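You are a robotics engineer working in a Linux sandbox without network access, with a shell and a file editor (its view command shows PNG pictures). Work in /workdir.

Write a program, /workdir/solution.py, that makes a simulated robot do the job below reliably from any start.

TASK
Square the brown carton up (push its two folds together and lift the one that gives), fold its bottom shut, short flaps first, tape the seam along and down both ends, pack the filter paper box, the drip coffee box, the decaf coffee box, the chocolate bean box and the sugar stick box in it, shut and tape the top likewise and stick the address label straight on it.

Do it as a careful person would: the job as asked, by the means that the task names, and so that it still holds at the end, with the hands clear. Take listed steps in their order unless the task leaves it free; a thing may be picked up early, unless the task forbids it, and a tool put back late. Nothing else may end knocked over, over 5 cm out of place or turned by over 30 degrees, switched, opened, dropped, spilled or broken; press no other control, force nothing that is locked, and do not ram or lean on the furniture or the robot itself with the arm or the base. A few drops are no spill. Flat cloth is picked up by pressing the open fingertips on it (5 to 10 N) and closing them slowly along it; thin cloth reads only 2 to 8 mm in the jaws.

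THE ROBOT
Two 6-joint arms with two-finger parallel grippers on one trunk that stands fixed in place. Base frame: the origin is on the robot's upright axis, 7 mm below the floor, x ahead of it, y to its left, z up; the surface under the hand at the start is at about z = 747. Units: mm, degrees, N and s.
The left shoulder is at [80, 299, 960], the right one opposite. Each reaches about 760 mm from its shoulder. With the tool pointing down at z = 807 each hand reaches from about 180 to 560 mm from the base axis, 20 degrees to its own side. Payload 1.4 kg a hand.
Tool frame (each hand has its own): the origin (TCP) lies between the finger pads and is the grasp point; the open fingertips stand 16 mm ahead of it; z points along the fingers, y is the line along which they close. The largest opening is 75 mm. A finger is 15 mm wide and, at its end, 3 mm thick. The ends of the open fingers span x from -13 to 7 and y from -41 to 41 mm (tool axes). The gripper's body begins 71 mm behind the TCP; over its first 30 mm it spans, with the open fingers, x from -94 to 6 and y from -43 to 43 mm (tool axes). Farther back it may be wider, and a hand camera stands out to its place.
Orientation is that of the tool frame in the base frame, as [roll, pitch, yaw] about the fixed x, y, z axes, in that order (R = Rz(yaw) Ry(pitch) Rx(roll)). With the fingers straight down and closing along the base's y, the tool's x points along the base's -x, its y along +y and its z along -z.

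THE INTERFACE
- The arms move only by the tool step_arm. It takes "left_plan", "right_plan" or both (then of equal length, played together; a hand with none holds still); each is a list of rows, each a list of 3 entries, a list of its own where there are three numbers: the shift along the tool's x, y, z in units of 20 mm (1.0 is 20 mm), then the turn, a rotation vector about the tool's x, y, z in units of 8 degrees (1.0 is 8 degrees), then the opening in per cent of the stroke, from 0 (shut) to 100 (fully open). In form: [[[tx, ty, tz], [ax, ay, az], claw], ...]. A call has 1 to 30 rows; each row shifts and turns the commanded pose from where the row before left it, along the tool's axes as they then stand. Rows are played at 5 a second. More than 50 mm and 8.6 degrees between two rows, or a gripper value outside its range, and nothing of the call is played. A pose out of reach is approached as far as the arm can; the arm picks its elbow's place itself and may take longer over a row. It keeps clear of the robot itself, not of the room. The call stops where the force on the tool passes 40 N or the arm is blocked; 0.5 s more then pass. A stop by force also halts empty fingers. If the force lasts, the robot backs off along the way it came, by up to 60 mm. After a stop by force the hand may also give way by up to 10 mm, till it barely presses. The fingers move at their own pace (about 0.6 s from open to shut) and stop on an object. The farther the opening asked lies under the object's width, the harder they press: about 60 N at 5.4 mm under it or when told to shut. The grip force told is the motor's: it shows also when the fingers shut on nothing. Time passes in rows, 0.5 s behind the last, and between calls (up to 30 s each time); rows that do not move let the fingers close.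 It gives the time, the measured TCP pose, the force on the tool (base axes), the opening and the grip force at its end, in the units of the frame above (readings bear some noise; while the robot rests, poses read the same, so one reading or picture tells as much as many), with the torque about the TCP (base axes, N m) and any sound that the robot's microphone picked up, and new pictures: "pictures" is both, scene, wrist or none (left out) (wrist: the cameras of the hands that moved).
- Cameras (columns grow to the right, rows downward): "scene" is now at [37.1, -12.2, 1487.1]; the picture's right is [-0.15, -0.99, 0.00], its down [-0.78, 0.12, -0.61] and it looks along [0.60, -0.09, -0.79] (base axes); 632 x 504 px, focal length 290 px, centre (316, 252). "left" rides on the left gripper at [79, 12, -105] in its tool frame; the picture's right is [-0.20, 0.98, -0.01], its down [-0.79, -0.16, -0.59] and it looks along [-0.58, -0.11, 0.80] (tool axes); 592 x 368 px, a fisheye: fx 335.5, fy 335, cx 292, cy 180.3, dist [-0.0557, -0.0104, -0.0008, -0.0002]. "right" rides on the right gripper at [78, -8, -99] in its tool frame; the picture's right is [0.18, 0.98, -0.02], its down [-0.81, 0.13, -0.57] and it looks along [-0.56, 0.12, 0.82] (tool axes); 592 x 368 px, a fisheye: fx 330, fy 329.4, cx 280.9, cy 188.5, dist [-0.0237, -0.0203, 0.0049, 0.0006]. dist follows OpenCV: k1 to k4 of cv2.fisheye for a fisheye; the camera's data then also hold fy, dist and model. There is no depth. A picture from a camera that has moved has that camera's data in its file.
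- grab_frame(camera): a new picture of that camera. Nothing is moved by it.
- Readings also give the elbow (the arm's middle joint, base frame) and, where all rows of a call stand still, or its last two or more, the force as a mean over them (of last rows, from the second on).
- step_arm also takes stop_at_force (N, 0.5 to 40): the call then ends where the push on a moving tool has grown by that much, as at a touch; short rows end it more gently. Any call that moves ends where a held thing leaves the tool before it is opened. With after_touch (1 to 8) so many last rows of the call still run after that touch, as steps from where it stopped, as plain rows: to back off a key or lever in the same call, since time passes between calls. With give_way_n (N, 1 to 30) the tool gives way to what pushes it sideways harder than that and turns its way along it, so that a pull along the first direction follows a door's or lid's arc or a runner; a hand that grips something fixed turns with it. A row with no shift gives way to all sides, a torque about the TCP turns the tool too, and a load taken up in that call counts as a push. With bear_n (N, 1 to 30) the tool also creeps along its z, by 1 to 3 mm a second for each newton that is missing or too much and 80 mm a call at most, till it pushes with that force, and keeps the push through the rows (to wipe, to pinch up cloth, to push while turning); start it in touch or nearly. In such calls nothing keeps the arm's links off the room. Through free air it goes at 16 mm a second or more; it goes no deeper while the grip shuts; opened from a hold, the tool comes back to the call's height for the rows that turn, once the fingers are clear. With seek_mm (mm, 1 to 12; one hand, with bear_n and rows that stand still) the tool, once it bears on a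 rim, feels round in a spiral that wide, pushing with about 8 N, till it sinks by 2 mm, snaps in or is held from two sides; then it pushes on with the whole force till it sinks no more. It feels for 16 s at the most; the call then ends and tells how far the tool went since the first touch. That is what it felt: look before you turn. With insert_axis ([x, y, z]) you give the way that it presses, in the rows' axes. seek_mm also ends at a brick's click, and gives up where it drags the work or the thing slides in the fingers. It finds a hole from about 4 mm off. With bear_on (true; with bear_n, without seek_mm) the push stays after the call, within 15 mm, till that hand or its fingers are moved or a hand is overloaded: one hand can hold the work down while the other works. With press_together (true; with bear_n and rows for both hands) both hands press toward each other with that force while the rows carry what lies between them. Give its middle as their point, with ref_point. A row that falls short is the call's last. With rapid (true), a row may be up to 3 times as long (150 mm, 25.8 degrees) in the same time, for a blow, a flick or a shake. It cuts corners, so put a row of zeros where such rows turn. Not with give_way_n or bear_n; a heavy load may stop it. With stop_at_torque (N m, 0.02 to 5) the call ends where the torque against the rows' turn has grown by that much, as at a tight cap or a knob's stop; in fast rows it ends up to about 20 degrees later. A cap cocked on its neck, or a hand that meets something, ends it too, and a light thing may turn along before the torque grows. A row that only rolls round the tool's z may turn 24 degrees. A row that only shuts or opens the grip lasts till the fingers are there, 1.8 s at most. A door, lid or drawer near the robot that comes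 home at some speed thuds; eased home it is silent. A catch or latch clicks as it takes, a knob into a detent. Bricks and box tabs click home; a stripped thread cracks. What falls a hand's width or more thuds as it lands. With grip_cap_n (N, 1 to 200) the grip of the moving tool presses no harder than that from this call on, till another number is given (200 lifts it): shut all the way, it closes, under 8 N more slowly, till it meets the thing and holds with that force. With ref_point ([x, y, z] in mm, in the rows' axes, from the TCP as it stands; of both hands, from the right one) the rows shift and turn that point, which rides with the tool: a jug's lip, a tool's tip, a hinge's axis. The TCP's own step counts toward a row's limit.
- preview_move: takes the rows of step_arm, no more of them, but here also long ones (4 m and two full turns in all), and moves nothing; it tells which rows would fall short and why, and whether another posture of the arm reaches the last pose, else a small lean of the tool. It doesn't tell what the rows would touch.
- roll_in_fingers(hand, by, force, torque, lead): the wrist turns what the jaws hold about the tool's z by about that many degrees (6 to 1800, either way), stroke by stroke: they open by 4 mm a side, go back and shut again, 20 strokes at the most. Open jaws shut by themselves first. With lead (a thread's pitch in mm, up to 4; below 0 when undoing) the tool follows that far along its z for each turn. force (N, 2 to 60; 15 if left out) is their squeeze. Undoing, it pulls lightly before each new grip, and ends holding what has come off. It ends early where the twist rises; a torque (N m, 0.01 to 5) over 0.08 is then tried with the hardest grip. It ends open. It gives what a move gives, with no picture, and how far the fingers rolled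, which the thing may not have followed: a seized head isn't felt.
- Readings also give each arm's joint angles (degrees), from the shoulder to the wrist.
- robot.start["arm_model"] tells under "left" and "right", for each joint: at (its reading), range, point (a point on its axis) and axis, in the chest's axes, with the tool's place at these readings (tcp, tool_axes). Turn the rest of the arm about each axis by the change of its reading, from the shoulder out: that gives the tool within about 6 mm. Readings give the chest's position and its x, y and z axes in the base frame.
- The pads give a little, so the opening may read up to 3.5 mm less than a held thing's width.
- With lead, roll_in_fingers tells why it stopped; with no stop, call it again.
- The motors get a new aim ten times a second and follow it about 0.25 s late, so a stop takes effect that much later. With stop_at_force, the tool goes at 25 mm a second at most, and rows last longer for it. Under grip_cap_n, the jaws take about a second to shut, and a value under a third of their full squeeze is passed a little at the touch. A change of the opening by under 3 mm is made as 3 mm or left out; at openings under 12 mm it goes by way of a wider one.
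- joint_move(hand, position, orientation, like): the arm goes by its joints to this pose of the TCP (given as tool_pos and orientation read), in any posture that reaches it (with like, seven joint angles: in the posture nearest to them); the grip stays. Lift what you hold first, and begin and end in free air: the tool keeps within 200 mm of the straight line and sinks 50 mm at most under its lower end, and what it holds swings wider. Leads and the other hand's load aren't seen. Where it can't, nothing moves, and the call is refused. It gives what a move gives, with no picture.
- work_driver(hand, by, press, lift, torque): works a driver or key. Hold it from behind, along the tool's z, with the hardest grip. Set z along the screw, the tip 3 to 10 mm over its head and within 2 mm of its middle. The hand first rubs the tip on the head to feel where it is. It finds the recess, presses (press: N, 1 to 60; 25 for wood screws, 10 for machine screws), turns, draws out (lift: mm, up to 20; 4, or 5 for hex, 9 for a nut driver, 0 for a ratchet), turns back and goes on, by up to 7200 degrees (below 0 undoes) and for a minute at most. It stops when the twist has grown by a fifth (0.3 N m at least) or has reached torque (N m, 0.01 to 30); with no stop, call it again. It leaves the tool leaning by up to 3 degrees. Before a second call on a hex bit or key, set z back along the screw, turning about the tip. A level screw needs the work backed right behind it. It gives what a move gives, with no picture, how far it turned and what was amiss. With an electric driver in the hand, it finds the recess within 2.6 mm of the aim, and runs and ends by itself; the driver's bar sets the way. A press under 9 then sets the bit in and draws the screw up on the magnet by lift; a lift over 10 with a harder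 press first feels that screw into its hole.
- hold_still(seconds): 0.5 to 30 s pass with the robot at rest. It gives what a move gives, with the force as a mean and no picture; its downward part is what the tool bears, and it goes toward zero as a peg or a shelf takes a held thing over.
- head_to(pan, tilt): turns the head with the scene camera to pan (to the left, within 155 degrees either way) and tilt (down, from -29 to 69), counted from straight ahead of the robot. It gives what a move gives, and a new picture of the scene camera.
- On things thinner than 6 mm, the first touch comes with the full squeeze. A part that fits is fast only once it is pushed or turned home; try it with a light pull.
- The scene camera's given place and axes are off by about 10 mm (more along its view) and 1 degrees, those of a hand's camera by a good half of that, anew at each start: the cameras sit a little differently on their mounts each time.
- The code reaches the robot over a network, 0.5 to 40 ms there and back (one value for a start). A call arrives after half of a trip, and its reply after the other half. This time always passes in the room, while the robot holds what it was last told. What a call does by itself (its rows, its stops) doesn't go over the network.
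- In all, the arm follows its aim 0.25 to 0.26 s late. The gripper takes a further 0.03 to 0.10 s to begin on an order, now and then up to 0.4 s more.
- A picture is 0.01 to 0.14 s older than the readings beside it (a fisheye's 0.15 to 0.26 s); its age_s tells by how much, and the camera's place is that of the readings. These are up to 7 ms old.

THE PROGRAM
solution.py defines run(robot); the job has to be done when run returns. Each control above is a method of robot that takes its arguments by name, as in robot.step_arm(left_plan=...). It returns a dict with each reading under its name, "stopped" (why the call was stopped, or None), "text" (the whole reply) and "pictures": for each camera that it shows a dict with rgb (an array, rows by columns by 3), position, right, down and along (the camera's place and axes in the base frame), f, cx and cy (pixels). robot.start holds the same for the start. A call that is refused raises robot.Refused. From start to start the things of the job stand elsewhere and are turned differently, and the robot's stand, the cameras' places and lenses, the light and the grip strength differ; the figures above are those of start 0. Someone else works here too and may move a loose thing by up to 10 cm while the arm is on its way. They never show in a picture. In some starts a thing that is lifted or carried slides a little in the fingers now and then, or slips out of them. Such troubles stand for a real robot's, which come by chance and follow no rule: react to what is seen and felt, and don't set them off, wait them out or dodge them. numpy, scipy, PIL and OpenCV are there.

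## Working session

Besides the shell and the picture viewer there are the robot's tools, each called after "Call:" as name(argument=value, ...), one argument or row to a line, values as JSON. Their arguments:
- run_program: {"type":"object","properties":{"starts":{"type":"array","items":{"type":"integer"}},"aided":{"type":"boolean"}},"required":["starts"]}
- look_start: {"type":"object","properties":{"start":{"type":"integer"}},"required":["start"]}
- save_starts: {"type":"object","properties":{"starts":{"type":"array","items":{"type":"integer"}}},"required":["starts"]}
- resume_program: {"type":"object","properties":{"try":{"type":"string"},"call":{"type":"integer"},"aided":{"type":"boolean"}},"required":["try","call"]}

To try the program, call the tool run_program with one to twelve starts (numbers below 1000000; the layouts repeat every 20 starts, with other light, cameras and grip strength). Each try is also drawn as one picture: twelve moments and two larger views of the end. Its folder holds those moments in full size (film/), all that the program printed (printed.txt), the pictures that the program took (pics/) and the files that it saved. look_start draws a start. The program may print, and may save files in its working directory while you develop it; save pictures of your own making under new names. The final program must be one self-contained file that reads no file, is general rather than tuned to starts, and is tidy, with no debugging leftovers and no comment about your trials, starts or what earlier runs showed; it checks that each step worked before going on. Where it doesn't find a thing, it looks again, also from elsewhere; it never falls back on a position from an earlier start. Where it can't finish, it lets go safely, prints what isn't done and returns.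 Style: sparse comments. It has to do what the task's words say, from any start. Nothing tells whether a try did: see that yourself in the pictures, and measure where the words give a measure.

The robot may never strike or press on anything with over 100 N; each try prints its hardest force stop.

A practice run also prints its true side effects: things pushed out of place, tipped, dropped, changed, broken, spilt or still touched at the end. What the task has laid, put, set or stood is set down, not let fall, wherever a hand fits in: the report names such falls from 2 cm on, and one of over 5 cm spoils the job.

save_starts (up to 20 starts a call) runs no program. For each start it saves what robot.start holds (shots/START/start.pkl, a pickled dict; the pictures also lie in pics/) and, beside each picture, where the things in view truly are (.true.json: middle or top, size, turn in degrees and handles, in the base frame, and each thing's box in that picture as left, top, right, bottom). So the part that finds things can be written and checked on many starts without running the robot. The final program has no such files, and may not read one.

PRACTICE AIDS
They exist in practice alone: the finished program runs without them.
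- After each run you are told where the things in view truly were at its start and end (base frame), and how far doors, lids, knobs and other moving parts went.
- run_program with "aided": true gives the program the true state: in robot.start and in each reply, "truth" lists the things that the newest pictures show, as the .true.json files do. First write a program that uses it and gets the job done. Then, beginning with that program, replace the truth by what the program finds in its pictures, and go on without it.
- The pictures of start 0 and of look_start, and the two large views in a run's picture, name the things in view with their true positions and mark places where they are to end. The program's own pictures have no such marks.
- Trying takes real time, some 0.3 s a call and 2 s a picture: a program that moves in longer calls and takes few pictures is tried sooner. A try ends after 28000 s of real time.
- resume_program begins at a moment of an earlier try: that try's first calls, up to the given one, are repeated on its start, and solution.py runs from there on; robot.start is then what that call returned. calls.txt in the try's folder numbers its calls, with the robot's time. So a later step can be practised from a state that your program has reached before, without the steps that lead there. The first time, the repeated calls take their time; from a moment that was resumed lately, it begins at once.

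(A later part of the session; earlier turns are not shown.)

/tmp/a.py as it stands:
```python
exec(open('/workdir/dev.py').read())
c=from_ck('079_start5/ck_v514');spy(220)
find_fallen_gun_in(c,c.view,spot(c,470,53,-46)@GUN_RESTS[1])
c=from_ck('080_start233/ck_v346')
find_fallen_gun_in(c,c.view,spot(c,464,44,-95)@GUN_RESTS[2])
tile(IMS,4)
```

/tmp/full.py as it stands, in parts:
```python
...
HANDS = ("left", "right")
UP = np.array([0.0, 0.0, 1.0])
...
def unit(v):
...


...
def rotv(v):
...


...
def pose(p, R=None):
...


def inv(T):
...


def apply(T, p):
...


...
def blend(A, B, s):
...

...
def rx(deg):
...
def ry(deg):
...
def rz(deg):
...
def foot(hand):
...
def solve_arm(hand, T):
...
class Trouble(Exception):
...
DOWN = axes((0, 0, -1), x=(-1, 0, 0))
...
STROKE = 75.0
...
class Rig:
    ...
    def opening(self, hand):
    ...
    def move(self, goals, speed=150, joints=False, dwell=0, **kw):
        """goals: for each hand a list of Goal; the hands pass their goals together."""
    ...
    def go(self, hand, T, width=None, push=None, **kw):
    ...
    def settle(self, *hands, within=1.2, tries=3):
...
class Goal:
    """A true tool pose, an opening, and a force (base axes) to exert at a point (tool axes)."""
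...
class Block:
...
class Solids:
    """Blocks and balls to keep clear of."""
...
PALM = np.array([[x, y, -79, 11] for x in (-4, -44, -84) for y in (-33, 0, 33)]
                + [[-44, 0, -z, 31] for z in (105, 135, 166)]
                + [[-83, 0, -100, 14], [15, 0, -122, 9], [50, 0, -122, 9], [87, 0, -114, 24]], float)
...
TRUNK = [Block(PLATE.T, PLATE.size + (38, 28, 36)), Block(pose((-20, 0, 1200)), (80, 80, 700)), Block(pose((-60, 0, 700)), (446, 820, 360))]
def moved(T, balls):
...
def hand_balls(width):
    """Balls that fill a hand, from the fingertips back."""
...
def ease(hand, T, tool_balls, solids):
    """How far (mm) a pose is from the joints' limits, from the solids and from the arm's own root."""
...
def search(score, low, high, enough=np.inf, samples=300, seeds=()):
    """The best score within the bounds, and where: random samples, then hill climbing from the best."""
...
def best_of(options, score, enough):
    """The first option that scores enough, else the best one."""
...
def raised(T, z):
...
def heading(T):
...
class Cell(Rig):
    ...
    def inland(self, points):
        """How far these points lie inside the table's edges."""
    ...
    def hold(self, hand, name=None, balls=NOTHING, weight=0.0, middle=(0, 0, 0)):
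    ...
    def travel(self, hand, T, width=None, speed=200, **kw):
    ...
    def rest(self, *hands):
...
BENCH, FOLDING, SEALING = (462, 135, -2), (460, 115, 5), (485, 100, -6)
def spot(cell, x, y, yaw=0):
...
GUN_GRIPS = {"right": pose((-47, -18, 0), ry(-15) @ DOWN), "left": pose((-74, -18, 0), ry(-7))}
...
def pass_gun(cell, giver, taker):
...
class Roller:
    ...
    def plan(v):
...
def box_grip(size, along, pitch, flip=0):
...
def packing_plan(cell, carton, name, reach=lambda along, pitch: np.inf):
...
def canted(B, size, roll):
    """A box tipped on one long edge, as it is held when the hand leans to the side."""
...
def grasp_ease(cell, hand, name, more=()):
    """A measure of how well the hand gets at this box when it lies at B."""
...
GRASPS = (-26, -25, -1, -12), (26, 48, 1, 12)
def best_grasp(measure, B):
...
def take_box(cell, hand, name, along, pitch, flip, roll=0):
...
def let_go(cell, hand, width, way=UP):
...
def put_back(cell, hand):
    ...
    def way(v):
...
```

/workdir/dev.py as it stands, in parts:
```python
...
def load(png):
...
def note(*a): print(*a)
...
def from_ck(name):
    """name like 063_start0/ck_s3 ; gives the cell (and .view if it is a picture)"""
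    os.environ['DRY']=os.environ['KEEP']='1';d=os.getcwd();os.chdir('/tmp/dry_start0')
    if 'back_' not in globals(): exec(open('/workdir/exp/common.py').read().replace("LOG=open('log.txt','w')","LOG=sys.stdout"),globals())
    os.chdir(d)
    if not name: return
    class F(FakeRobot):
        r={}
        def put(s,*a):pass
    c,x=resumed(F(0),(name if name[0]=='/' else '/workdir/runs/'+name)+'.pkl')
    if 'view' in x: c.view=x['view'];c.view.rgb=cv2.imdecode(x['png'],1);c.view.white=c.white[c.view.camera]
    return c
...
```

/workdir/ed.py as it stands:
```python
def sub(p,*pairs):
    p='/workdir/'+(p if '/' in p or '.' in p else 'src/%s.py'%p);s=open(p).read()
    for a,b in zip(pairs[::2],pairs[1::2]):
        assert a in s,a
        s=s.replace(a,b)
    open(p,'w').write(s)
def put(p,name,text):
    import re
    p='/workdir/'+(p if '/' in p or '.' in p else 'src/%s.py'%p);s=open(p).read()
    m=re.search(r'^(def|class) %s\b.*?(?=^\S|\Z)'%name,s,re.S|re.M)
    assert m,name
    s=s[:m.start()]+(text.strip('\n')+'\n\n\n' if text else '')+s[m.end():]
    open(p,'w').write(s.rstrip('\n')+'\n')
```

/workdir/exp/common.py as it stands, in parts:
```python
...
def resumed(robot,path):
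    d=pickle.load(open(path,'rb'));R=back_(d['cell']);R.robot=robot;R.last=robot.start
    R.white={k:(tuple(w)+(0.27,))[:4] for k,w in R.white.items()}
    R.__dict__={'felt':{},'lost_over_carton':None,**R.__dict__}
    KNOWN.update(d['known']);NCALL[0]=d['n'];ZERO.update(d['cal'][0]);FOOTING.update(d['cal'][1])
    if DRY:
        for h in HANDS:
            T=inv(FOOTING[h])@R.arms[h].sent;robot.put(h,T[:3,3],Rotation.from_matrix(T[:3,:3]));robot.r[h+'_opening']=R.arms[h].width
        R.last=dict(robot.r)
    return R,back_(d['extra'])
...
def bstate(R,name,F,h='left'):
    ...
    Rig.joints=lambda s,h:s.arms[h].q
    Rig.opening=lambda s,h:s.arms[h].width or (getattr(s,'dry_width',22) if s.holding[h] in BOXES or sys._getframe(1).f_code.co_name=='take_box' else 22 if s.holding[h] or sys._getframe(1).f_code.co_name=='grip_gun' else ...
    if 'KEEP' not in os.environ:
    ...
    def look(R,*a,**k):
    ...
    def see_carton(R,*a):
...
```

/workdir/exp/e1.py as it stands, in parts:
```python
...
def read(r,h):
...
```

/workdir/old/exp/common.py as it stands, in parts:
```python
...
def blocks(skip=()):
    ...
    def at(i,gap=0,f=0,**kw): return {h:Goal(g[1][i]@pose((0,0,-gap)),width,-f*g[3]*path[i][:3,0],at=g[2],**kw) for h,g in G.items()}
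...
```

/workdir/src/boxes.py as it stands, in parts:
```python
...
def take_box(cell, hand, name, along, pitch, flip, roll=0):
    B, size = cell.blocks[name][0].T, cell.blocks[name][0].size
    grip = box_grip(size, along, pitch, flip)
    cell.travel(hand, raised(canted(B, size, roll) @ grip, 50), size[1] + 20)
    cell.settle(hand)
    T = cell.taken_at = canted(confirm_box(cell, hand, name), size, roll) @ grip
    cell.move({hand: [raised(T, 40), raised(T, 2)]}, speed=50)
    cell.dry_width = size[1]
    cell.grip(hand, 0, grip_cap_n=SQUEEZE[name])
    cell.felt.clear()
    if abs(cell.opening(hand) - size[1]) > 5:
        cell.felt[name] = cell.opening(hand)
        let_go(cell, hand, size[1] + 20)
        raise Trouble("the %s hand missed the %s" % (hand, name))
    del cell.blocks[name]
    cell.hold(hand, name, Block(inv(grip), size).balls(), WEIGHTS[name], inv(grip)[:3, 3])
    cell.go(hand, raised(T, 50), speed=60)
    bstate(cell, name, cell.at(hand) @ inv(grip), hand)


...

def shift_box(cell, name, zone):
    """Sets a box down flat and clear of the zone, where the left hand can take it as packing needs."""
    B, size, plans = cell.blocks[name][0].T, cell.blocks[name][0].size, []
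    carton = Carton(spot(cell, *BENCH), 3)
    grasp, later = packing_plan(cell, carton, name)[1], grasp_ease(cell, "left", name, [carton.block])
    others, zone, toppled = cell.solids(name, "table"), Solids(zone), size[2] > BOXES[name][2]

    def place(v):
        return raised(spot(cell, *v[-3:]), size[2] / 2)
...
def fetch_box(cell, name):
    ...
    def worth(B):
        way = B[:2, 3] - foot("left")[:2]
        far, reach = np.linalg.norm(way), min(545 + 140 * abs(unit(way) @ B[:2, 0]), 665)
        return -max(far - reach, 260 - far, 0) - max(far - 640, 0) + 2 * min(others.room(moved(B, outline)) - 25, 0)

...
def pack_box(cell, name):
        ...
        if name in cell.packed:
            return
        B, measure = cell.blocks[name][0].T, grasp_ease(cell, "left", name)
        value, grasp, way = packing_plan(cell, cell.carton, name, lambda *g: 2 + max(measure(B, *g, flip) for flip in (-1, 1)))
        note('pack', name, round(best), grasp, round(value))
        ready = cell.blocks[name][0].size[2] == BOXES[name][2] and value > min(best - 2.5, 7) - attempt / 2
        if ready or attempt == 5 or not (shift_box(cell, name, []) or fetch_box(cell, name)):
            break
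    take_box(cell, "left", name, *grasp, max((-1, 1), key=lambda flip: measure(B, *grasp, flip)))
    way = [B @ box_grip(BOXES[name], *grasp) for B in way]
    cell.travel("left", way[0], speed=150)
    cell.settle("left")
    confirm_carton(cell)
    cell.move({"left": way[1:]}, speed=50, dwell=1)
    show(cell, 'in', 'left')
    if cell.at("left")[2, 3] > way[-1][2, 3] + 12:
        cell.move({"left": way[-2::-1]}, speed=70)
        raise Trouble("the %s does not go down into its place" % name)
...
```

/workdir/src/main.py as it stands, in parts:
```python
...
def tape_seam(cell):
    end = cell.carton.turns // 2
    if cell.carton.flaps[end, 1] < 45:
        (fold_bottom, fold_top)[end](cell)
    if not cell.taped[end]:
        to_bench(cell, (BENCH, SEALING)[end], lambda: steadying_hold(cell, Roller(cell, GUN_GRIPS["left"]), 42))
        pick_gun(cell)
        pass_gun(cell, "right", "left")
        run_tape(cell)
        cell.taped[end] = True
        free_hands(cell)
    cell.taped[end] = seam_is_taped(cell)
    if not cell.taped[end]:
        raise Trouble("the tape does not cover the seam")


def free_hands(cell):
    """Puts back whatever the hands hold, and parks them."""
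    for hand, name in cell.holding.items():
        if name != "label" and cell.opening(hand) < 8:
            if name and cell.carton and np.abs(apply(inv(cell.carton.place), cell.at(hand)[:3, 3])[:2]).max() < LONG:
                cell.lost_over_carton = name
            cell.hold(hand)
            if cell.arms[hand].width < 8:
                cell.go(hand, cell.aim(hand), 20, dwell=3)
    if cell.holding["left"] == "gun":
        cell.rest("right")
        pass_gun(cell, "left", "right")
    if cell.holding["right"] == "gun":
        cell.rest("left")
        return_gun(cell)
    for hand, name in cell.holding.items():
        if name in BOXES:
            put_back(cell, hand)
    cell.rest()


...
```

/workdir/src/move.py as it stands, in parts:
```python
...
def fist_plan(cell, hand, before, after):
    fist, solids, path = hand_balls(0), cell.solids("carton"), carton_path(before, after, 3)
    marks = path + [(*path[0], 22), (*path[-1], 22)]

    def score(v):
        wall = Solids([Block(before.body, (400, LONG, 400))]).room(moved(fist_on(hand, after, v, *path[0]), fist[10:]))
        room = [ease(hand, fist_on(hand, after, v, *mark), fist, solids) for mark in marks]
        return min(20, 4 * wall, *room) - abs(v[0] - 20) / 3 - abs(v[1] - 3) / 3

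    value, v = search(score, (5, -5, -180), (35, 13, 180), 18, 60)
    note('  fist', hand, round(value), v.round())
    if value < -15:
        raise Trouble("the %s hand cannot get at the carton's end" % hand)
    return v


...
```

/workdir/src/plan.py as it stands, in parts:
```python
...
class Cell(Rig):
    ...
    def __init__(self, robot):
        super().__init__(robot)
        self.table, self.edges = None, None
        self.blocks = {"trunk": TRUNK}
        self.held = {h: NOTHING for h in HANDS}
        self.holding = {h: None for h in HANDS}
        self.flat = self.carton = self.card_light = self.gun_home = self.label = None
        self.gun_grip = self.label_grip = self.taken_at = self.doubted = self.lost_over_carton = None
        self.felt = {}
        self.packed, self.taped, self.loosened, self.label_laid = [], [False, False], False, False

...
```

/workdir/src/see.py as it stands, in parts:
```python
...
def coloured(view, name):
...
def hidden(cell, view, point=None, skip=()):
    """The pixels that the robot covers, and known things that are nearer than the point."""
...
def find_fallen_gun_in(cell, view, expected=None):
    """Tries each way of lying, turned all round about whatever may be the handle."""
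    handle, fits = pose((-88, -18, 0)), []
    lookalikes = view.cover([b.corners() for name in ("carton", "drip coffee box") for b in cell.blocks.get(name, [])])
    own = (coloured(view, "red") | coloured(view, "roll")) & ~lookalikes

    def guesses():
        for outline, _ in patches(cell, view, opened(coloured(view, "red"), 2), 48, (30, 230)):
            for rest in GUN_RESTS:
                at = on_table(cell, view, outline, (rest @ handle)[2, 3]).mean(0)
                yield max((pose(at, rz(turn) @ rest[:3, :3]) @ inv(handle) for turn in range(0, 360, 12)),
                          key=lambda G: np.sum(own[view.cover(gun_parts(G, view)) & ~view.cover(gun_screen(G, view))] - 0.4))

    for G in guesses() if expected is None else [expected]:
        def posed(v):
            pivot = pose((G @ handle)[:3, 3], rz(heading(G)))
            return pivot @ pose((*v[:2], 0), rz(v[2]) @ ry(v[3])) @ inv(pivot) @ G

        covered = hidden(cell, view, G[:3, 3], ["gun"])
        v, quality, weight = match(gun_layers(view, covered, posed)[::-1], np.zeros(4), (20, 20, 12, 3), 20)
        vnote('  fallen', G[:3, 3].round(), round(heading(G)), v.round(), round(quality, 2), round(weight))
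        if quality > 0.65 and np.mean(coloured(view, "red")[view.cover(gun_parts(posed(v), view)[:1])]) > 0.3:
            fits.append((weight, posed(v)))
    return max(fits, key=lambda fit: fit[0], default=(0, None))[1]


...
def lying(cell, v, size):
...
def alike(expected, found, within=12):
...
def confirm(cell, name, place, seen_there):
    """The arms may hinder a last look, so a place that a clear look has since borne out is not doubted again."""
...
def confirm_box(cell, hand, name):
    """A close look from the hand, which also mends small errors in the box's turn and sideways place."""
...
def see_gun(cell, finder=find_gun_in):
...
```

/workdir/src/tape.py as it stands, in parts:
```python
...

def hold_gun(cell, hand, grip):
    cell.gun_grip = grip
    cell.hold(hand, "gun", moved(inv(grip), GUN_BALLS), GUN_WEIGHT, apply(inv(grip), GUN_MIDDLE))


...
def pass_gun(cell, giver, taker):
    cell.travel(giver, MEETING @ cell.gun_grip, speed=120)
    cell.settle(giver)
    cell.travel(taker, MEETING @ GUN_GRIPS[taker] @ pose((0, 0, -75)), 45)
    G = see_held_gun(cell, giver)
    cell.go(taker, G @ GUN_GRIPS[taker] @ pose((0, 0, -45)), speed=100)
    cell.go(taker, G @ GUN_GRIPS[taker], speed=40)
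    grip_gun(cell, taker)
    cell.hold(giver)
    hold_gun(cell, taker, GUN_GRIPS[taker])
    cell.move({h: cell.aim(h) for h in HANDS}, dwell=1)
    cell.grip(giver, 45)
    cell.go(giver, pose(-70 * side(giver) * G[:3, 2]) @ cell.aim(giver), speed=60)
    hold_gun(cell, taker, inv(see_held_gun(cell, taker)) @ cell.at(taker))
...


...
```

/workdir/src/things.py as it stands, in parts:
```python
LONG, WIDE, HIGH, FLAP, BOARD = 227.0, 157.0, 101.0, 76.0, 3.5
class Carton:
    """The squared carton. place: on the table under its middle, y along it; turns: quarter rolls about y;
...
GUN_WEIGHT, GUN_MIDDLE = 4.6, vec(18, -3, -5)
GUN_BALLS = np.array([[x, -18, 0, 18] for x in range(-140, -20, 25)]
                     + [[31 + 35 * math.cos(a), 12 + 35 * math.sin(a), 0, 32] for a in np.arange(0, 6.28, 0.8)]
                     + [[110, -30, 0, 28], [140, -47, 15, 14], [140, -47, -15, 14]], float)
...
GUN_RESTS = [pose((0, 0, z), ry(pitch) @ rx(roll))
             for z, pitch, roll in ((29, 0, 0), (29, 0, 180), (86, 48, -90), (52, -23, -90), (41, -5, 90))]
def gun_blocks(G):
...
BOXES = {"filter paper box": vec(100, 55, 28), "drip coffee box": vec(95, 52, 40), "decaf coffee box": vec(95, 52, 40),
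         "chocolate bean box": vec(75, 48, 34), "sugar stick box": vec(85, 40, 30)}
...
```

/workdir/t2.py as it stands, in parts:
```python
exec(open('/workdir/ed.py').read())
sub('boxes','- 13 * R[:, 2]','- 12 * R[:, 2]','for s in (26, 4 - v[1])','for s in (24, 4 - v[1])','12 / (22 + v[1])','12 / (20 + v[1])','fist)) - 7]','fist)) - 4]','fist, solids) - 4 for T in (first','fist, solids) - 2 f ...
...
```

View /workdir/v/a.png

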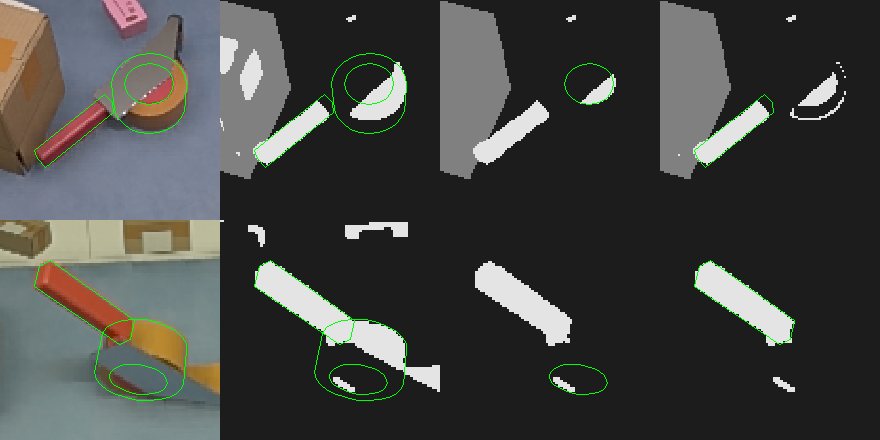

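```bash
cd /workdir && cat > /tmp/e.py <<'E'
exec(open('/workdir/ed.py').read())
sub('see','''        covered = hidden(cell, view, G[:3, 3], ["gun"])
''','''        covered = hidden(cell, view, G[:3, 3], ["gun"]) | coloured(view, "carton")
''','''if quality > 0.65 and np.mean(coloured''','''if quality > 0.6 and np.mean(coloured''')
put('tape','hold_gun','''
def hold_gun(cell, hand, grip, name="gun"):
    cell.gun_grip = grip
    cell.hold(hand, name, moved(inv(grip), GUN_BALLS), GUN_WEIGHT, apply(inv(grip), GUN_MIDDLE))
''')
put('tape','grip_gun','''
def grip_gun(cell, hand, grip):
    cell.settle(hand)
    cell.grip(hand, 0, grip_cap_n=200)
    cell.dry_width = 22 + 7 * abs(grip[2, 1])
    if abs(cell.opening(hand) - 22 - 7 * abs(grip[2, 1])) > 5:
        note('opening', cell.opening(hand))
        cell.grip(hand, 50)
        raise Trouble("the %s hand missed the tape gun's handle" % hand)
''')
put('tape','pick_gun','''
def drawn_back(T, by):
    return raised(T, by) if T[2, 2] < -0.8 else T @ pose((0, 0, -by))


def gun_ease(cell, hand, G, grip):
    balls, solids, T = hand_balls(45), cell.solids("gun", "table"), G @ grip
    above = Solids(cell.blocks["table"]).room(moved(T, balls))
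    return min(ease(hand, T, balls, solids), ease(hand, drawn_back(T, 70), balls, solids), 10 + 3 * above)


def pick_gun(cell, hand, G, grip, name="gun"):
    cell.travel(hand, drawn_back(G @ grip, 70), 45 + 10 * abs(grip[2, 1]), dwell=1)
    found = (find_gun_in if G[2, 2] > 0.9 else find_fallen_gun_in)(cell, cell.look(hand), G)
    confirm(cell, "tape gun", G, alike(G, found))
    note('  gun hover', found is not None and (inv(G) @ found)[:3, 3].round())
    T = cell.taken_at = (found if alike(G, found) else G) @ grip
    cell.move({hand: [drawn_back(T, 45), T]}, speed=60)
    grip_gun(cell, hand, grip)
    hold_gun(cell, hand, grip, name)
    del cell.blocks["gun"]
    cell.go(hand, best_of([raised(T, z) for z in (100, 70, 40)], lambda A: solve_arm(hand, A)[1], 1), speed=60)


def shift_gun(cell, G):
    """Takes a fallen gun by the upper side of its handle, and lays it flat where a hand can take it in its usual way."""
    upper = max((rx(a) for a in range(0, 360, 90)), key=lambda R: G[2, :3] @ R[:, 2])
    body, others = gun_blocks(np.eye(4)), cell.solids("gun", "table")
    outline, roll, plans = np.vstack([b.balls(70) for b in body]), Solids(body[1:]), []

    def poses(v, flat):
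        laid = spot(cell, *v[3:]) @ flat @ pose((0, 0, 0), rotv(20 * np.cross(upper[:, 2], flat[2, :3])))
        grip = pose((v[0], -18, 0), upper @ ry(v[1]) @ rz(180 * (v[2] > 0)) @ DOWN)
        return raised(laid, cell.table - moved(laid, outline)[:, 2].min()), grip

    for hand, (taker, flat) in itertools.product(HANDS, zip(("right", "left"), GUN_RESTS)):
        def taking(v):
            grip = poses(np.r_[v[:3], 0, 0, 0], flat)[1]
            return min(gun_ease(cell, hand, G, grip), 10 + 3 * roll.room(moved(grip, hand_balls(45))))

        def score(v):
            laid, grip = poses(v, flat)
            room = min(others.room(moved(laid, outline)) - 15, cell.inland(moved(laid, outline)).min(), 20)
            room = min(room, taking(v), gun_ease(cell, hand, laid, grip), gun_ease(cell, hand, raised(laid, 50), grip))
            return room + min(gun_ease(cell, taker, spot(cell, *v[3:]) @ flat, GUN_GRIPS[taker]) - 40, 0) / 20 + (v[0] + 47) / 6

        value, first = search(taking, (-100, -65, -1), (-47, 65, 1), 15, 60)
        if value > 0 and upper[:, 2] @ flat[2, :3] > -0.5:
            seeds = [(*first, x, y, yaw) for x in (320, 420, 520) for y in range(-350, 400, 120) for yaw in range(-180, 180, 30)]
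            value, v = search(score, (-100, -65, -1, 260, -450, -200), (-47, 65, 1, 640, 500, 200), 19, 200, seeds)
            note('  gun plan', hand, taker, round(value), v.round())
            plans.append((value, hand, *poses(v, flat)))
    value, hand, laid, grip = max(plans, key=lambda plan: plan[0], default=[-99] * 4)
    if value < -8:
        raise Trouble("the tape gun lies where no hand can take it")
    pick_gun(cell, hand, G, grip, "fallen gun")
    set_gun_down(cell, hand, laid, 50, 62)


def take_gun(cell, finder=find_gun_in):
    """Gets the gun into one of the hands, in that hand's usual way."""
    for _ in range(4):
        cell.rest()
        G = see_gun(cell, finder)
        hand = max(HANDS, key=lambda h: gun_ease(cell, h, G, GUN_GRIPS[h]))
        note('  gun', G[:3, 3].round(), round(heading(G)), G[2, :3].round(1), hand, round(gun_ease(cell, hand, G, GUN_GRIPS[hand])))
        if gun_ease(cell, hand, G, GUN_GRIPS[hand]) > -8:
            return pick_gun(cell, hand, G, GUN_GRIPS[hand])
        shift_gun(cell, G)
        finder = find_fallen_gun_in
    raise Trouble("the tape gun does not come to lie well")
''')
sub('tape','''    grip_gun(cell, taker)
''','''    grip_gun(cell, taker, GUN_GRIPS[taker])
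''')
put('tape','return_gun','''
def set_gun_down(cell, hand, G, height, width):
    T = G @ cell.gun_grip
    cell.travel(hand, raised(T, height), speed=120)
    cell.go(hand, raised(T, 12), speed=60)
    cell.settle(hand)
    cell.move({hand: [T, Goal(T, push=-5 * UP, at=cell.arms[hand].load[1])]}, speed=30, dwell=2)
    cell.hold(hand)
    cell.go(hand, T)
    cell.grip(hand, width)
    cell.blocks["gun"] = gun_blocks(G)
    cell.go(hand, drawn_back(T, 70), speed=80)


def return_gun(cell):
    homes = [cell.gun_home @ pose((x, 0, 0)) for x in (0, 10, 20, 30)]
    set_gun_down(cell, "right", best_of(homes, lambda G: ease("right", G @ cell.gun_grip, PALM, Solids(TRUNK)), 12), 90, 45)
''')
E
python3 /tmp/e.py; python3 /tmp/a.py; cat src/fold.py
```

```text
  fallen [470.  53. 766.] -46 [-1.  0. -0. -1.] 0.63 1074
  fallen [464.  44. 829.] -95 [ 3.  2. -2. -0.] 0.72 1091


SQUARED_AT = (410, 90, 8)


def squaring_stage(flat, v, angle, force=0, off=0, dip=None):
    """Fingertips at the two folds when the carton has opened by angle; the right fold is the one that rises."""
    shift = v[0] * np.interp(angle, (30, 90), (0, 1))
    left = vec(v[1], LONG / 2 - 1.5 + shift + off, np.interp(angle, (20, 45, 75), (0, 4, 10)))
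    right = vec(v[1], shift - LONG / 2 - off, 1) + rx(-angle) @ vec(0, -150, 0)
    push = force * flat[:3, :3] @ (unit(left - right) if dip is None else rx(-dip)[:, 1])
    leans = (rx(-35) @ ry(-v[2]) @ rz(v[3]),
             rx(np.interp(angle, (20, 90), (-18, v[4]))) @ ry(-np.interp(angle, (30, 135), v[5:7])) @ rz(v[7]))
    return {h: Goal(flat @ tip(p, R @ DOWN), 0, f) for h, p, R, f in zip(HANDS, (left, right), leans, (-push * (1, 1, 0), push))}


def squaring_plan(cell, flat):
    solids, fist, others = cell.solids("carton", "table"), hand_balls(0), cell.solids("carton", "table", "trunk")
    usual = vec(np.clip(SQUARED_AT[1] - flat[1, 3], -130, 0), 0, 10, 0, -35, 15, 25, 0)

    def score(v):
        stages = [squaring_stage(flat, v, 0, off=13)] + [squaring_stage(flat, v, a) for a in (45, 90, 136)]
        poses = [(h, s[h].T) for s in stages[:3] for h in HANDS] + [("right", stages[3]["right"].T)]
        poses += [(h, raised(stages[0][h].T, 50)) for h in HANDS]
        value = min([15, cell.apart(stages[2])] + [ease(h, T, fist, solids) for h, T in poses])
        value = min(value, others.room(Carton(flat @ pose((0, v[0], 0))).block.balls(60)) - 20)
        return value - np.dot(np.abs(v - usual), (0.01, 0.08, 0.04, 0.02, 0.06, 0.04, 0.04, 0.04))

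    return search(score, (-200, -25, -5, -30, -35, -5, 5, -30), (40, 25, 35, 30, -15, 35, 50, 30), 14.9, 40, [usual])


def squaring_spot(cell):
    """A place for the flat carton with room for a hand between it and the tape gun, turned to suit the right arm."""
    places = (spot(cell, *SQUARED_AT) @ pose((0, y, 0), rz((y - 20) / 12)) for y in range(20, 200, 10))
    return best_of(places, lambda flat: Solids(cell.blocks["gun"]).room(flat_block(flat).balls(20)), 55)


def dragging_touch(cell, hand, places):
    balls, solids = hand_balls(40)[8:], cell.solids("carton")
    usual = vec(0, 110 * side(hand) - 75, -20 * side(hand), 10)

    def touch(v):
        return tip((*v[:2], 11), slant(v[2], v[3], v[2])) @ pose((-7, 0, 0))

    def score(v):
        poses = [raised(P @ touch(v), z) for P in places for z in (0, 30)]
        return min([20, cell.inland(poses[0][:3, 3]) - 10] + [ease(hand, T, balls, solids) for T in poses]) - np.abs(v - usual).sum() / 30

    return touch(search(score, usual - (110, 40, 40, 5), usual + (110, 60, 40, 35), 19, 60, [usual])[1])


def drag_flat(cell, goal, force=8):
    start = cell.flat
    touches = {h: dragging_touch(cell, h, (start, goal)) for h in HANDS}

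    def stage(share, z=0, press=0, pull=0):
        return {h: Goal(raised(blend(start, goal, share) @ H, z), 40, pull * unit((goal @ H - start @ H)[:3, 3]) - press * UP)
                for h, H in touches.items()}

    for h in HANDS:
        cell.travel(h, stage(0, 30)[h].T, 40)
    confirm_carton(cell)
    together(cell, [stage(0), stage(0, 0, force)] + [stage(s, 0, force, 0.4 * force) for s in (0, 0.25, 0.5, 0.75, 1)], speed=45, dwell=2)
    show(cell, 'dragged')
    together(cell, [stage(1, 0, force), stage(1), stage(1, 30)], speed=60)
    cell.flat, cell.blocks["carton"] = goal, [flat_block(goal)]


def square_up(cell):
    flat = cell.flat
    value, v = squaring_plan(cell, flat)
    note('square', round(value), v.round())
    if value < -3:
        raise Trouble("the hands cannot get at the carton's folds")
    start = squaring_stage(flat, v, 0, off=13)
    for h in HANDS:
        cell.travel(h, raised(start[h].T, 50), 0)
    confirm_carton(cell)
    cell.settle(*HANDS)
    cell.move({h: [g.T, Goal(g.T, push=-3 * UP)] for h, g in start.items()}, speed=60, dwell=2)
    floor = {h: cell.at(h)[2, 3] - start[h].T[2, 3] + (h == "right") for h in HANDS}

    def stage(*a, **kw):
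        goals = squaring_stage(flat, v, *a, **kw)
        for h in HANDS:
            goals[h].T = raised(goals[h].T, floor[h])
        return goals

    def span_after(*steps):
        together(cell, [stage(*a) for a in steps], speed=35, dwell=2)
        show(cell, 'open')
        return gap(*(cell.at(h) @ pose((0, 0, 16)) for h in HANDS))[0]

    shut = span_after((0, 0), (0, 7), (10, 9), (10, 12))
    for force in (16, 21) * cell.loosened + (27, 31, 35):
        span_after((10, force))
        if span_after((15, 0.85 * force), (22, min(20, 0.8 * force)), (30, min(15, 0.75 * force))) < shut - 7:
            cell.loosened = True
            break
    else:
        together(cell, [stage(*a) for a in ((10, 9), (0, 7), (0, 0), (0, 0, 13))], speed=35)
        raise Trouble("the carton does not open")
    together(cell, [stage(*a) for a in ((45, 10), (60, 7), (75, 5), (90, 4))], speed=40)
    cell.move({"right": stage(95, 7, dip=72)["right"]}, dwell=2)
    cell.move({"left": [stage(90, off=3)["left"], raised(stage(90, off=30)["left"].T, 50)]}, speed=60)
    set_carton(cell, Carton(flat @ pose((0, v[0], 0))))
    cell.rest("left")
    cell.move({"right": [stage(*a, dip=75)["right"] for a in ((110, 6), (120, 5), (130, 4.5), (136, 4))]}, speed=40, dwell=50)
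    show(cell, 'over', 'right')
    back = [stage(*a, dip=75)["right"] for a in ((125, 2), (110, 1), (100, 0))]
    cell.move({"right": back + [raised(back[-1].T, 35)]}, speed=40)


def spring(angle):
    """The force that it takes to fold a long flap this far; it eases once the crease has broken."""
    return np.interp(angle, (0, 10, 20, 30, 45, 75, 90), (0, 3, 4.5, 6, 6, 5, 6))


def flap_stroke(cell, hand, bearing, touch, width, style, last, usual, low, high, beside=()):
    """A function that gives the goal for pushing a flap at some angle; style(v, angle) turns the hand."""
    hinge, solids, balls = cell.carton.hinge(bearing), cell.solids("carton"), hand_balls(width)

    def goal(v, angle, force=0):
        face = hinge @ pose((0, 0, 0), ry(-angle))
        return Goal(tip(apply(face, touch), cell.carton.place[:3, :3] @ style(v, angle)), width, -force * face[:3, 0])

    def score(v):
        room = [ease(hand, goal(v, a).T, balls, solids) for a in np.linspace(-25, last, 5)]
        room += [cell.apart({hand: goal(v, a, spring(a)), other(hand): mate}) + 10 for a, mate in beside]
        return min(25, *room) - np.abs(v - usual).sum() / 10

    value, v = search(score, low, high, 24.9, 20, [usual])
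    note('flap', bearing, round(value), v.round())
    if value < 0:
        raise Trouble("the %s hand cannot get at the carton's flap" % hand)
    return lambda *a: goal(v, *a)


def short_stroke(cell, hand, last):
    """While the carton is loose, the hands push a little toward its sharp corners, against its spring."""
    def style(v, angle):
        tilt, lean = np.interp(angle, (45, 110, 170), (81, 35, 12)), np.interp(angle, (35, 110), v[:2])
        return rx(-side(hand) * tilt) @ ry(-lean) @ axes(-UP, x=(0, side(hand), 0)) @ rz(v[2])

    touch = (6, 11 * (cell.carton.turns == 1), 55)
    return flap_stroke(cell, hand, 90 * side(hand), touch, 0, style, last, (16, 12, 0), (5, -5, -20), (21, 14, 20))


def long_strokes(cell):
    """The right hand's two fingertips keep the carton from turning; they are level enough not to skid."""
    def near(v, angle):
        return ry(-np.interp(angle, (60, 90), v)) @ DOWN

    def far(v, angle):
        return ry(np.interp(angle, (0, 90), v[:2])) @ axes(rx(-v[2]) @ -UP, x=(0, 1, 0)) @ rz(v[3])

    right = flap_stroke(cell, "right", 180, (3, 5, 58), 70, near, 92, (80, 60), (77, 40), (82, 70))
    beside = [(a, right(b, spring(b))) for a, b in ((-18, -18), (25, 25), (70, 92), (92, 92))]
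    return right, flap_stroke(cell, "left", 0, (5, 0, 58), 0, far, 92, (-8, 15, 50, 0), (-10, -5, 30, -30), (5, 20, 60, 30), beside)


def push_flaps(cell, strokes, *steps, **kw):
    cell.move({h: [stroke(*step) for step in steps] for h, stroke in strokes.items()}, **kw)


def fold_short_flaps(cell, last):
    strokes = {h: short_stroke(cell, h, last) for h in HANDS}
    for h in HANDS:
        cell.travel(h, strokes[h](-22).T, 0)
    confirm_carton(cell)
    cell.settle(*HANDS)
    push_flaps(cell, strokes, (0,), *[(a, min(5, 1 + a / 25)) for a in np.linspace(15, last, 9)], speed=45, dwell=25)
    show(cell, 'short')
    push_flaps(cell, strokes, (last - 20, 2), *[(a,) for a in np.linspace(last - 45, -25, 5)], speed=70)
    cell.carton.flaps[cell.carton.turns // 2, 0] = min(90, 0.58 * last)
    cell.rest()
    return see_carton(cell)


def crease(cell, strokes, angles, steady=lambda push: {}):
    """Folds long flaps step by step, pushing harder where a fingertip lags, lest it slide down to the hinge."""
    extra, hinge = {h: np.zeros(3) for h in strokes}, cell.carton.place[:3, 1]
    for angle in angles:
        extra = {h: 0.7 * force for h, force in extra.items()}
        for _ in range(5):
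            goals = {h: stroke(angle, spring(angle)) for h, stroke in strokes.items()}
            goals = {h: Goal(g.T, g.width, g.push[:3] + extra[h]) for h, g in goals.items()}
            cell.move({**goals, **steady(sum(g.push[:3] for g in goals.values()) * (1, 1, 0))}, speed=40, dwell=1)
            lags = {h: np.cross(hinge, np.cross((g.T - cell.at(h))[:3, 3], hinge)) for h, g in goals.items()}
            show(cell, '>a%d x%s lag[]' % (angle, np.ravel([e[::2] for e in extra.values()])))
            extra = {h: np.clip(extra[h] + 0.12 * (lags[h] - np.clip(lags[h], -3, 3)), -4, 4) for h in strokes}
            if max(map(np.linalg.norm, lags.values())) < 8:
                break


def tuck_short_flaps(cell, near):
    """The short flaps spring up: the left hand's sloping edge holds both down till the near long flap covers them."""
    rim, solids, fist = cell.carton.rim, cell.solids("carton"), hand_balls(0)

    def sole(v, z):
        return rim @ pose((np.interp(z, (48, 66), (26, 12)), 0, z), rz(v[0]) @ ry(-v[1])) @ tip((0, -58, 0), axes(rx(-38.3) @ -UP, x=(0, -1, 0)))

    value, v = search(lambda v: min([20] + [ease("left", sole(v, z), fist, solids) for z in (0, 95)]) - np.abs(v).sum() / 4,
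                      (-12, -5), (12, 8), 19.9, 20, [(0, 0)])
    note('sole', round(value), v)
    cell.travel("left", sole(v, 95), 0)
    confirm_carton(cell)
    cell.settle(*HANDS)
    cell.move({"left": [sole(v, 66), sole(v, 48), Goal(sole(v, 20), push=-3 * UP), Goal(sole(v, -3), push=-9 * UP)]}, speed=40, dwell=2)
    show(cell, 'sole')
    if cell.at("left")[2, 3] > cell.aim("left")[2, 3] + 12:
        cell.move({"left": [sole(v, 48), sole(v, 95)]}, speed=30)
        raise Trouble("the short flaps do not go down")
    cell.move({"right": near(0)}, speed=40)
    crease(cell, {"right": near}, (10, 20, 32, 42, 50), lambda push: {"left": Goal(sole(v, -3), push=-9 * UP - 0.6 * push)})
    show(cell, 'near50')
    cell.go("left", sole(v, 95), speed=60)
    show(cell, 'out')


def press_long_flaps(cell, near, far):
    together(cell, [{"right": near(92, 7), "left": far(92, 7)}], dwell=30)
    show(cell, 'long')
    shut = all(gap(cell.at(h), cell.aim(h))[0] < 21 for h in HANDS)
    together(cell, [{"right": near(*a), "left": far(*a)} for a in ((70, 2), (45,), (15,), (-18,))], speed=70)
    if not shut:
        raise Trouble("the long flaps do not fold")
    cell.carton.flaps[cell.carton.turns // 2, 1] = 55
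    set_carton(cell, cell.carton)


def fold_bottom(cell):
    to_bench(cell, FOLDING)
    if cell.carton.flaps[0, 0] < 45:
        if abs(fold_short_flaps(cell, 45).shear) > 15:
            raise Trouble("the carton has gone askew")
        fold_short_flaps(cell, 170)
        to_bench(cell, FOLDING)
    near, far = long_strokes(cell)
    strokes = {"right": near, "left": far}
    for h, stroke in strokes.items():
        cell.travel(h, stroke(-18).T, stroke(-18).width)
    confirm_carton(cell)
    cell.settle(*HANDS)
    push_flaps(cell, strokes, (0,), speed=40)
    crease(cell, strokes, (10, 20, 30, 40, 50, 62, 75))
    press_long_flaps(cell, near, far)


def fold_top(cell):
    to_bench(cell, FOLDING)
    fold_short_flaps(cell, 102)
    near, far = long_strokes(cell)
    cell.travel("right", near(-18).T, near(-18).width)
    tuck_short_flaps(cell, near)
    cell.move({"right": [near(70, spring(70)), near(92, 7), near(92, 12)]}, speed=40)
    cell.travel("left", far(-18).T, 0)
    show(cell, 'near')
    cell.move({"left": far(0)}, speed=40)
    crease(cell, {"left": far}, (10, 20, 32, 45, 60, 75))
    press_long_flaps(cell, near, far)
```

```bash
cd /workdir && cat > /tmp/e.py <<'E'
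exec(open('/workdir/ed.py').read())
sub('see','if quality > 0.6 and np.mean(coloured','if quality > 0.45 and np.mean(coloured')
sub('fold','0.4 * force) for s','0.3 * force) for s')
sub('move','(35, 13, 180), 18, 60)','(58, 13, 180), 18, 90)','- abs(v[0] - 20) / 3 -','- abs(v[0] - 20) / 3 -')
sub('main','''        pick_gun(cell)
        pass_gun(cell, "right", "left")
''','''        take_gun(cell)
        if cell.holding["right"]:
            pass_gun(cell, "right", "left")
''')
put('main','free_hands','''
def take_stock(cell, hand):
    """Notes what a hand has lost, and lets go of what it has caught without meaning to."""
    name, width = cell.holding[hand], cell.opening(hand)
    if name == "label" or cell.arms[hand].width > 8 or name and width > 8:
        return
    if name and cell.carton and np.abs(apply(inv(cell.carton.place), cell.at(hand)[:3, 3])[:2]).max() < LONG:
        cell.lost_over_carton = name
    cell.hold(hand)
    cell.grip(hand, min(STROKE, width + 20), grip_cap_n=200)


def free_hands(cell):
    """Puts back whatever the hands hold, and a tape gun that has fallen, and parks them."""
    for hand in HANDS:
        take_stock(cell, hand)
        if cell.holding[hand] in (*BOXES, "fallen gun"):
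            put_back(cell, hand)
    cell.rest()
    if cell.gun_out and "gun" not in cell.holding.values():
        see_carton(cell)
        take_gun(cell, find_fallen_gun_in)
    if cell.holding["left"] == "gun":
        pass_gun(cell, "left", "right")
    if cell.holding["right"] == "gun":
        return_gun(cell)
    cell.rest()
''')
sub('plan','''self.label_laid = [], [False, False], False, False''','''self.label_laid, self.gun_out = [], [False, False], False, False, False''')
sub('tape','''    hold_gun(cell, hand, grip, name)
''','''    hold_gun(cell, hand, grip, name)
    cell.gun_out = True
''','''Solids(TRUNK)), 12), 90, 45)
''','''Solids(TRUNK)), 12), 90, 45)
    cell.gun_out = False
''')
sub('exp/common.py',"{'felt':{},","{'felt':{},'gun_out':False,")
put('boxes','shift_box','''
def sure_ease(measure, B, grasp):
    """How well the left hand gets at a box, should it lie a little farther off."""
    return min(measure(pose(d * unit((B[:3, 3] - foot("left")) * (1, 1, 0))) @ B, *grasp) for d in (0, 15))


def shifting_plan(cell, name, zone, hand, later):
    """How this hand can set a box down flat and clear of the zone, at a place that rates well by later."""
    B, size = cell.blocks[name][0].T, cell.blocks[name][0].size
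    measure, others, toppled = grasp_ease(cell, hand, name), cell.solids(name, "table"), size[2] > BOXES[name][2]

    def place(v):
        return raised(spot(cell, *v[-3:]), size[2] / 2)

    def laid(v):
        return canted(place(v), size, v[5] + toppled * math.copysign(54, v[5]))

    def fit(v):
        outline = Block(place(v), size + (0, toppled * size[2], 0)).balls(25)
        return min(others.room(outline) - 15, zone.room(outline) + 8, (cell.inland(outline).min() - 5) / 3, later(place(v)))

    def score(v):
        value = measure(B, *v[:4])
        if value < -100:
            return value
        above = Solids(cell.blocks["table"]).room(moved(laid(v) @ box_grip(size, *v[:2], v[4]), hand_balls(size[1] + 18)))
        return min(value + 6, measure(laid(v), *v[:2], v[4]) - abs(v[5]) / 4, fit(v), above + 20)

    value, first = best_grasp(measure, B)
    if value < -3:
        return value, None
    spots = [(x, y, yaw) for x in range(240, 640, 50) for y in range(130, 640, 50) for yaw in range(-100, 101, 25)]
    seeds = [np.r_[first, flip, 0, s] for s in sorted(spots, key=fit)[-60:] for flip in (-1, 1)]
    value, v = search(score, GRASPS[0] + (-1, -8, 200, 100, -130), GRASPS[1] + (1, 8, 660, 640, 130), 14, 0, seeds)
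    return value, (hand, v[:4], laid(v), box_grip(size, *v[:2], v[4]), v[-3:])


def shift_box(cell, name, zone):
    """Sets a box where the left hand can take it as packing needs, or else at least better than now."""
    carton, zone, box = Carton(spot(cell, *BENCH), 3), Solids(zone), cell.blocks[name][0]
    measure, size = grasp_ease(cell, "left", name, [carton.block]), box.size
    may_stay = zone.room(box.balls(25)) > -8 and size[2] == BOXES[name][2]
    for i, grasp in enumerate((packing_plan(cell, carton, name)[1], (0, 12), (-15, 40))):
        if i and may_stay and max(measure(box.T, *grasp, flip) for flip in (-1, 1)) > 3:
            return False
        plans = [shifting_plan(cell, name, zone, hand, lambda B: sure_ease(measure, B, (*grasp, 0))) for hand in HANDS]
        value, plan = max(plans, key=lambda p: p[0])
        if value >= 3:
            break
    else:
        return False
    hand, grasp, laid, grip, place = plan
    note('shift', name, hand, i, round(value), grasp.round(), place.round())
    take_box(cell, hand, name, *grasp)
    cell.travel(hand, raised(laid @ grip, 50), speed=150)
    cell.go(hand, laid @ grip, speed=40, dwell=1)
    let_go(cell, hand, size[1] + 18, laid[:3, 2])
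    cell.blocks[name] = [lying(cell, place, BOXES[name])]
    bstate(cell, name, cell.blocks[name][0].T)
    return True
''')
sub('boxes','''        return -max(far - reach, 260 - far, 0) - max(far - 640, 0) + 2''','''        return -max(far - reach, 260 - far, 0) - max(far - 640, 0) - max(far - 520, 0) / 4 + 2''',
'''            break
    take_box(cell, "left", name, *grasp,''','''            break
    if value < -8:
        raise Trouble("the %s does not lie so that it can be packed" % name)
    take_box(cell, "left", name, *grasp,''',
'''    T = cell.taken_at = canted(confirm_box(cell, hand, name), size, roll) @ grip
''','''    seen = confirm_box(cell, hand, name)
    T = cell.taken_at = best_of([canted(blend(seen, B, s), size, roll) @ grip for s in (0, 0.5, 1)],
                                lambda A: min(solve_arm(hand, raised(A, z))[1] for z in (0, 50)), -1)
''')
E
python3 /tmp/e.py; sed -n 1,207p src/label.py | tail -75; ./lg 080 251 8 8 | head -40; ./lg 080 251 10 | tail -8; ./lg 080 16 10 | tail -5
```

```text
def pinning_hand(cell, target, beside):
    """How the right hand stands to press on the label, clear of the left one."""
    balls, solids = hand_balls(0), cell.solids("carton")

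    def score(v):
        stages = [{"right": Goal(tip(apply(target, (x, 0, z)), slant(*v)), push=-force * UP), "left": Goal(T)}
                  for T in beside for x, z, force in ((-15, 0, 9), (-15, 0, 0), (-15, 40, 0), (42, 40, 0))]
        room = [min(cell.apart(s, balls), ease("right", s["right"].T, balls, solids)) for s in stages]
        return min(20, *room) - v[1] / 10

    value, v = search(score, (-30, 0, -180), (180, 45, 180), 19, 200)
    note('pin', round(value), v)
    return slant(*v)


def lay_label(cell):
    show_label(cell, "left", facing_head(apply(cell.carton.rim, (-80, 0, 120))) @ pose((0, 0, 0), rz(-90) @ ry(15)))
    target = see_carton(cell).rim @ LABEL_SPOT
    way = laying_way(cell, target)
    pinning = pinning_hand(cell, target, way[2:])

    def pin(x, z=0, force=0):
        return Goal(tip(apply(target, (x, 0, z)), pinning), 0, -force * UP)

    cell.go("left", way[0], speed=60, joints=True)
    cell.settle("left")
    snap(cell, 'over')
    cell.move({"left": way[1:3]}, speed=30)
    cell.settle("left", within=2)
    snap(cell, 'laid')
    cell.hold("left")
    cell.label_laid = True
    try:
        cell.travel("right", pin(30, 40).T, 0, grip_cap_n=200)
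        cell.move({"right": [pin(x, *a) for x in (35, 12, -12) for a in ((12,), (0,), (0, 9), (0, 9), (0,), (12,))][:-2]}, speed=40, dwell=2)
        snap(cell, 'pinned')
    finally:
        cell.grip("left", 12, grip_cap_n=200)
        cell.go("left", way[3], speed=20)
    snap(cell, 'away')
    cell.move({"right": [pin(-12), pin(-12, 12), pin(30, 40)]}, speed=40)
    cell.rest()


def label_on_lid(cell):
    found = fit_label(cell, see_carton(cell).rim @ LABEL_SPOT, np.zeros(3), (25, 25, 25))
    if found is None:
        raise Trouble("the label is not seen on the carton")
    return found


def rub_label(cell):
    label = label_on_lid(cell)

    def dab(x, z=0, force=0):
        return Goal(label @ tip((x, 0, z), slant(80, 12, 0)), 44, -force * UP)

    cell.travel("left", dab(0, 20).T, 44)
    cell.move({"left": [dab(x, *a) for x in (0, 20, 39, -20, -39) for a in ((12,), (0,), (0, 9), (0, 9), (0,), (12,))]}, speed=50)
    cell.rest()
    snap(cell, 'done')


def stick_label(cell):
    if not cell.label_laid:
        if not any(cell.holding.values()):
            to_bench(cell, FOLDING, lambda: np.all(np.less(gap(cell.carton.place, spot(cell, *FOLDING)), (45, 14))))
            peel_label(cell)
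        if cell.holding["right"]:
            pass_label(cell)
        lay_label(cell)
    rub_label(cell)
    if abs(heading(inv(label_on_lid(cell)) @ cell.carton.rim @ LABEL_SPOT)) > 8:
        raise Trouble("the label does not lie straight on the carton")
STEP 8 fold the top call 534 t 996 12:29 cpu 118
carton@535 3 [456 132] -3 off [0 0] 0 shear 0 [3 1] err [0 4] -1
moved t=1013 l[430 237 842] e[-6 -5 -4] F[-1 10 -3] o0 r[463 -15 851] e[4 -1 5] F[0 -10 2] o0 C[540 121 801] y-82 t90 bw=88 lbf=90 rbf=90 
carton@550 3 [463 110] 7 off [3 -5] 2 shear 0 [2 0] err [-1 3] -1
short t=1048 l[439 175 849] e[-12 -1 -9] F[-1 0 3] o0 r[463 41 853] e[-5 -2 -5] F[-1 0 4] o0 C[541 121 801] y-82 t90 bbf=90 bw=88 ltf=111 rbf=90 rtf=1
carton@563 3 [463 109] 7 off [0 -1] -1 shear 0 [59 -2] err [-2 1] -1
sole 20 [-1.6 0]
sole t=1079 l[487 71 849] e[-6 7 -17] F[2 -1 7] o0 r[351 91 914] e[0 0 1] F[1 2 0] o70 C[541 121 801] y-82 t90 bw=88 fbf=90 ltf=105 rbf=90 rtf=106 
near50 t=1086 l[485 69 849] e[-8 6 -18] F[6 0 5] o0 r[410 98 902] e[-4 0 3] F[-10 -6 8] o70 C[542 121 801] y-82 t90 btf=42 bw=88 fbf=90 ltf=106 rbf=90
out t=1088 l[479 62 963] e[0 -1 -1] F[1 0 0] o0 r[413 101 906] e[-1 3 7] F[-4 -2 4] o70 C[554 125 801] y-83 t90 bbf=90 btf=31 bw=88 ltf=88 rbf=90 rtf=
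near t=1097 l[557 129 917] e[-2 -4 -3] F[3 0 1] o0 r[393 60 792] e[-38 -40 -74] F[0 0 0] o70 C[589 129 801] y-83 t90 bbf=90 btf=18 bw=88 ltf=87 rbf=90
long t=1130 l[487 120 880] e[4 -3 10] F[0 0 10] o0 r[402 71 801] e[-29 -29 -64] F[0 0 -1] o70 C[589 129 801] y-83 t90 bbf=90 btf=18 bw=88 ltf=87 rbf=9
TROUBLE the long flaps do not fold fold_top:1740 press_long_flaps:1706
carton@645 3 [512 118] 5 off [49 3] -1 shear 0 [59 -1] err [-1 1] -2
moved t=1165 l[424 235 844] e[-11 -7 -2] F[0 10 -3] o0 r[462 -15 850] e[4 0 4] F[4 -10 -1] o0 C[536 125 801] y-79 t90 bbf=90 btf=15 bw=88 ltf=86 rbf=9
carton@660 3 [459 110] 10 off [-1 -5] 5 shear 0 [59 0] err [-2 2] -1
moved t=1198 l[431 240 847] e[-5 -2 1] F[-2 8 0] o0 r[460 -11 851] e[2 3 5] F[2 -9 -2] o0 C[539 126 801] y-81 t90 bbf=90 btf=15 bw=88 ltf=86 rbf=90 rt
carton@675 3 [462 113] 7 off [1 -2] 2 shear 0 [59 -1] err [-2 2] -2
short t=1236 l[455 201 863] e[5 22 4] F[-1 8 10] o0 r[479 25 860] e[13 -21 1] F[0 -6 8] o0 C[539 122 801] y-81 t90 btf=32 bw=88 fbf=90 ltf=103 rbf=90 
carton@688 3 [462 110] 7 off [0 -3] 0 shear 0 [59 0] err [-1 3] -2
sole 19 [-2.2 -0.1]
sole t=1269 l[485 72 849] e[-8 6 -17] F[0 0 8] o0 r[350 90 912] e[0 0 -1] F[-1 0 -2] o70 C[539 122 801] y-81 t90 btf=18 bw=88 fbf=90 ltf=106 rbf=90 rt
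near50 t=1276 l[484 71 848] e[-8 6 -18] F[4 1 5] o0 r[408 94 901] e[-5 -4 2] F[-10 -6 6] o70 C[541 124 801] y-82 t90 btf=41 bw=88 fbf=90 ltf=106 rbf=9
out t=1278 l[480 63 962] e[1 0 -2] F[0 0 -1] o0 r[411 98 903] e[-2 -1 4] F[-5 -2 5] o70 C[547 125 801] y-83 t90 bbf=90 btf=37 bw=88 ltf=88 rbf=90 rtf=
near t=1288 l[561 131 929] e[3 -3 8] F[0 0 2] o0 r[426 104 863] e[-5 3 -3] F[0 -2 12] o70 C[555 126 801] y-83 t90 bbf=90 btf=90 bw=88 ltf=90 rbf=90 rt
long t=1309 l[480 124 870] e[-2 -1 0] F[-1 0 6] o0 r[429 103 866] e[-2 2 0] F[0 -1 7] o70 C[542 127 801] y-82 t90 bbf=90 btf=90 bw=88 fbf=90 ftf=90 lt
pinned 941 [0 -3 6] [0 -4 2] 0.5 [463 93 861] y -4.0 t 0
away 945 [-3 -4 0] [-1 -2 2] 12.4 [463 95 854] y -4.0 t 0
carton@950 3 [491 97] -5 off [0 1] -1 shear 0 [90 90] err [-2 1] -1
 held label [5.1 -4.3 0.1] 1.0
done 958 [-4 -4 4] [1 1 0] 44.5 [463 95 854] y -4.0 t 0
carton@959 3 [491 97] -5 off [0 0] 0 shear 0 [90 90] err [-2 1] -1
 held label [5.8 -4.1 0.3] 1.0
STEP 11 END call 961
 held label [3.3 -2.3 0.5] 1.0
done 857 [2 2 0] [1 0 0] 44.4 [460 102 842] y -5.0 t 0
carton@858 3 [487 99] -6 off [0 0] 0 shear 0 [90 90] err [0 -1] -2
 held label [3.1 -3 0.3] 1.0
STEP 11 END call 860
```

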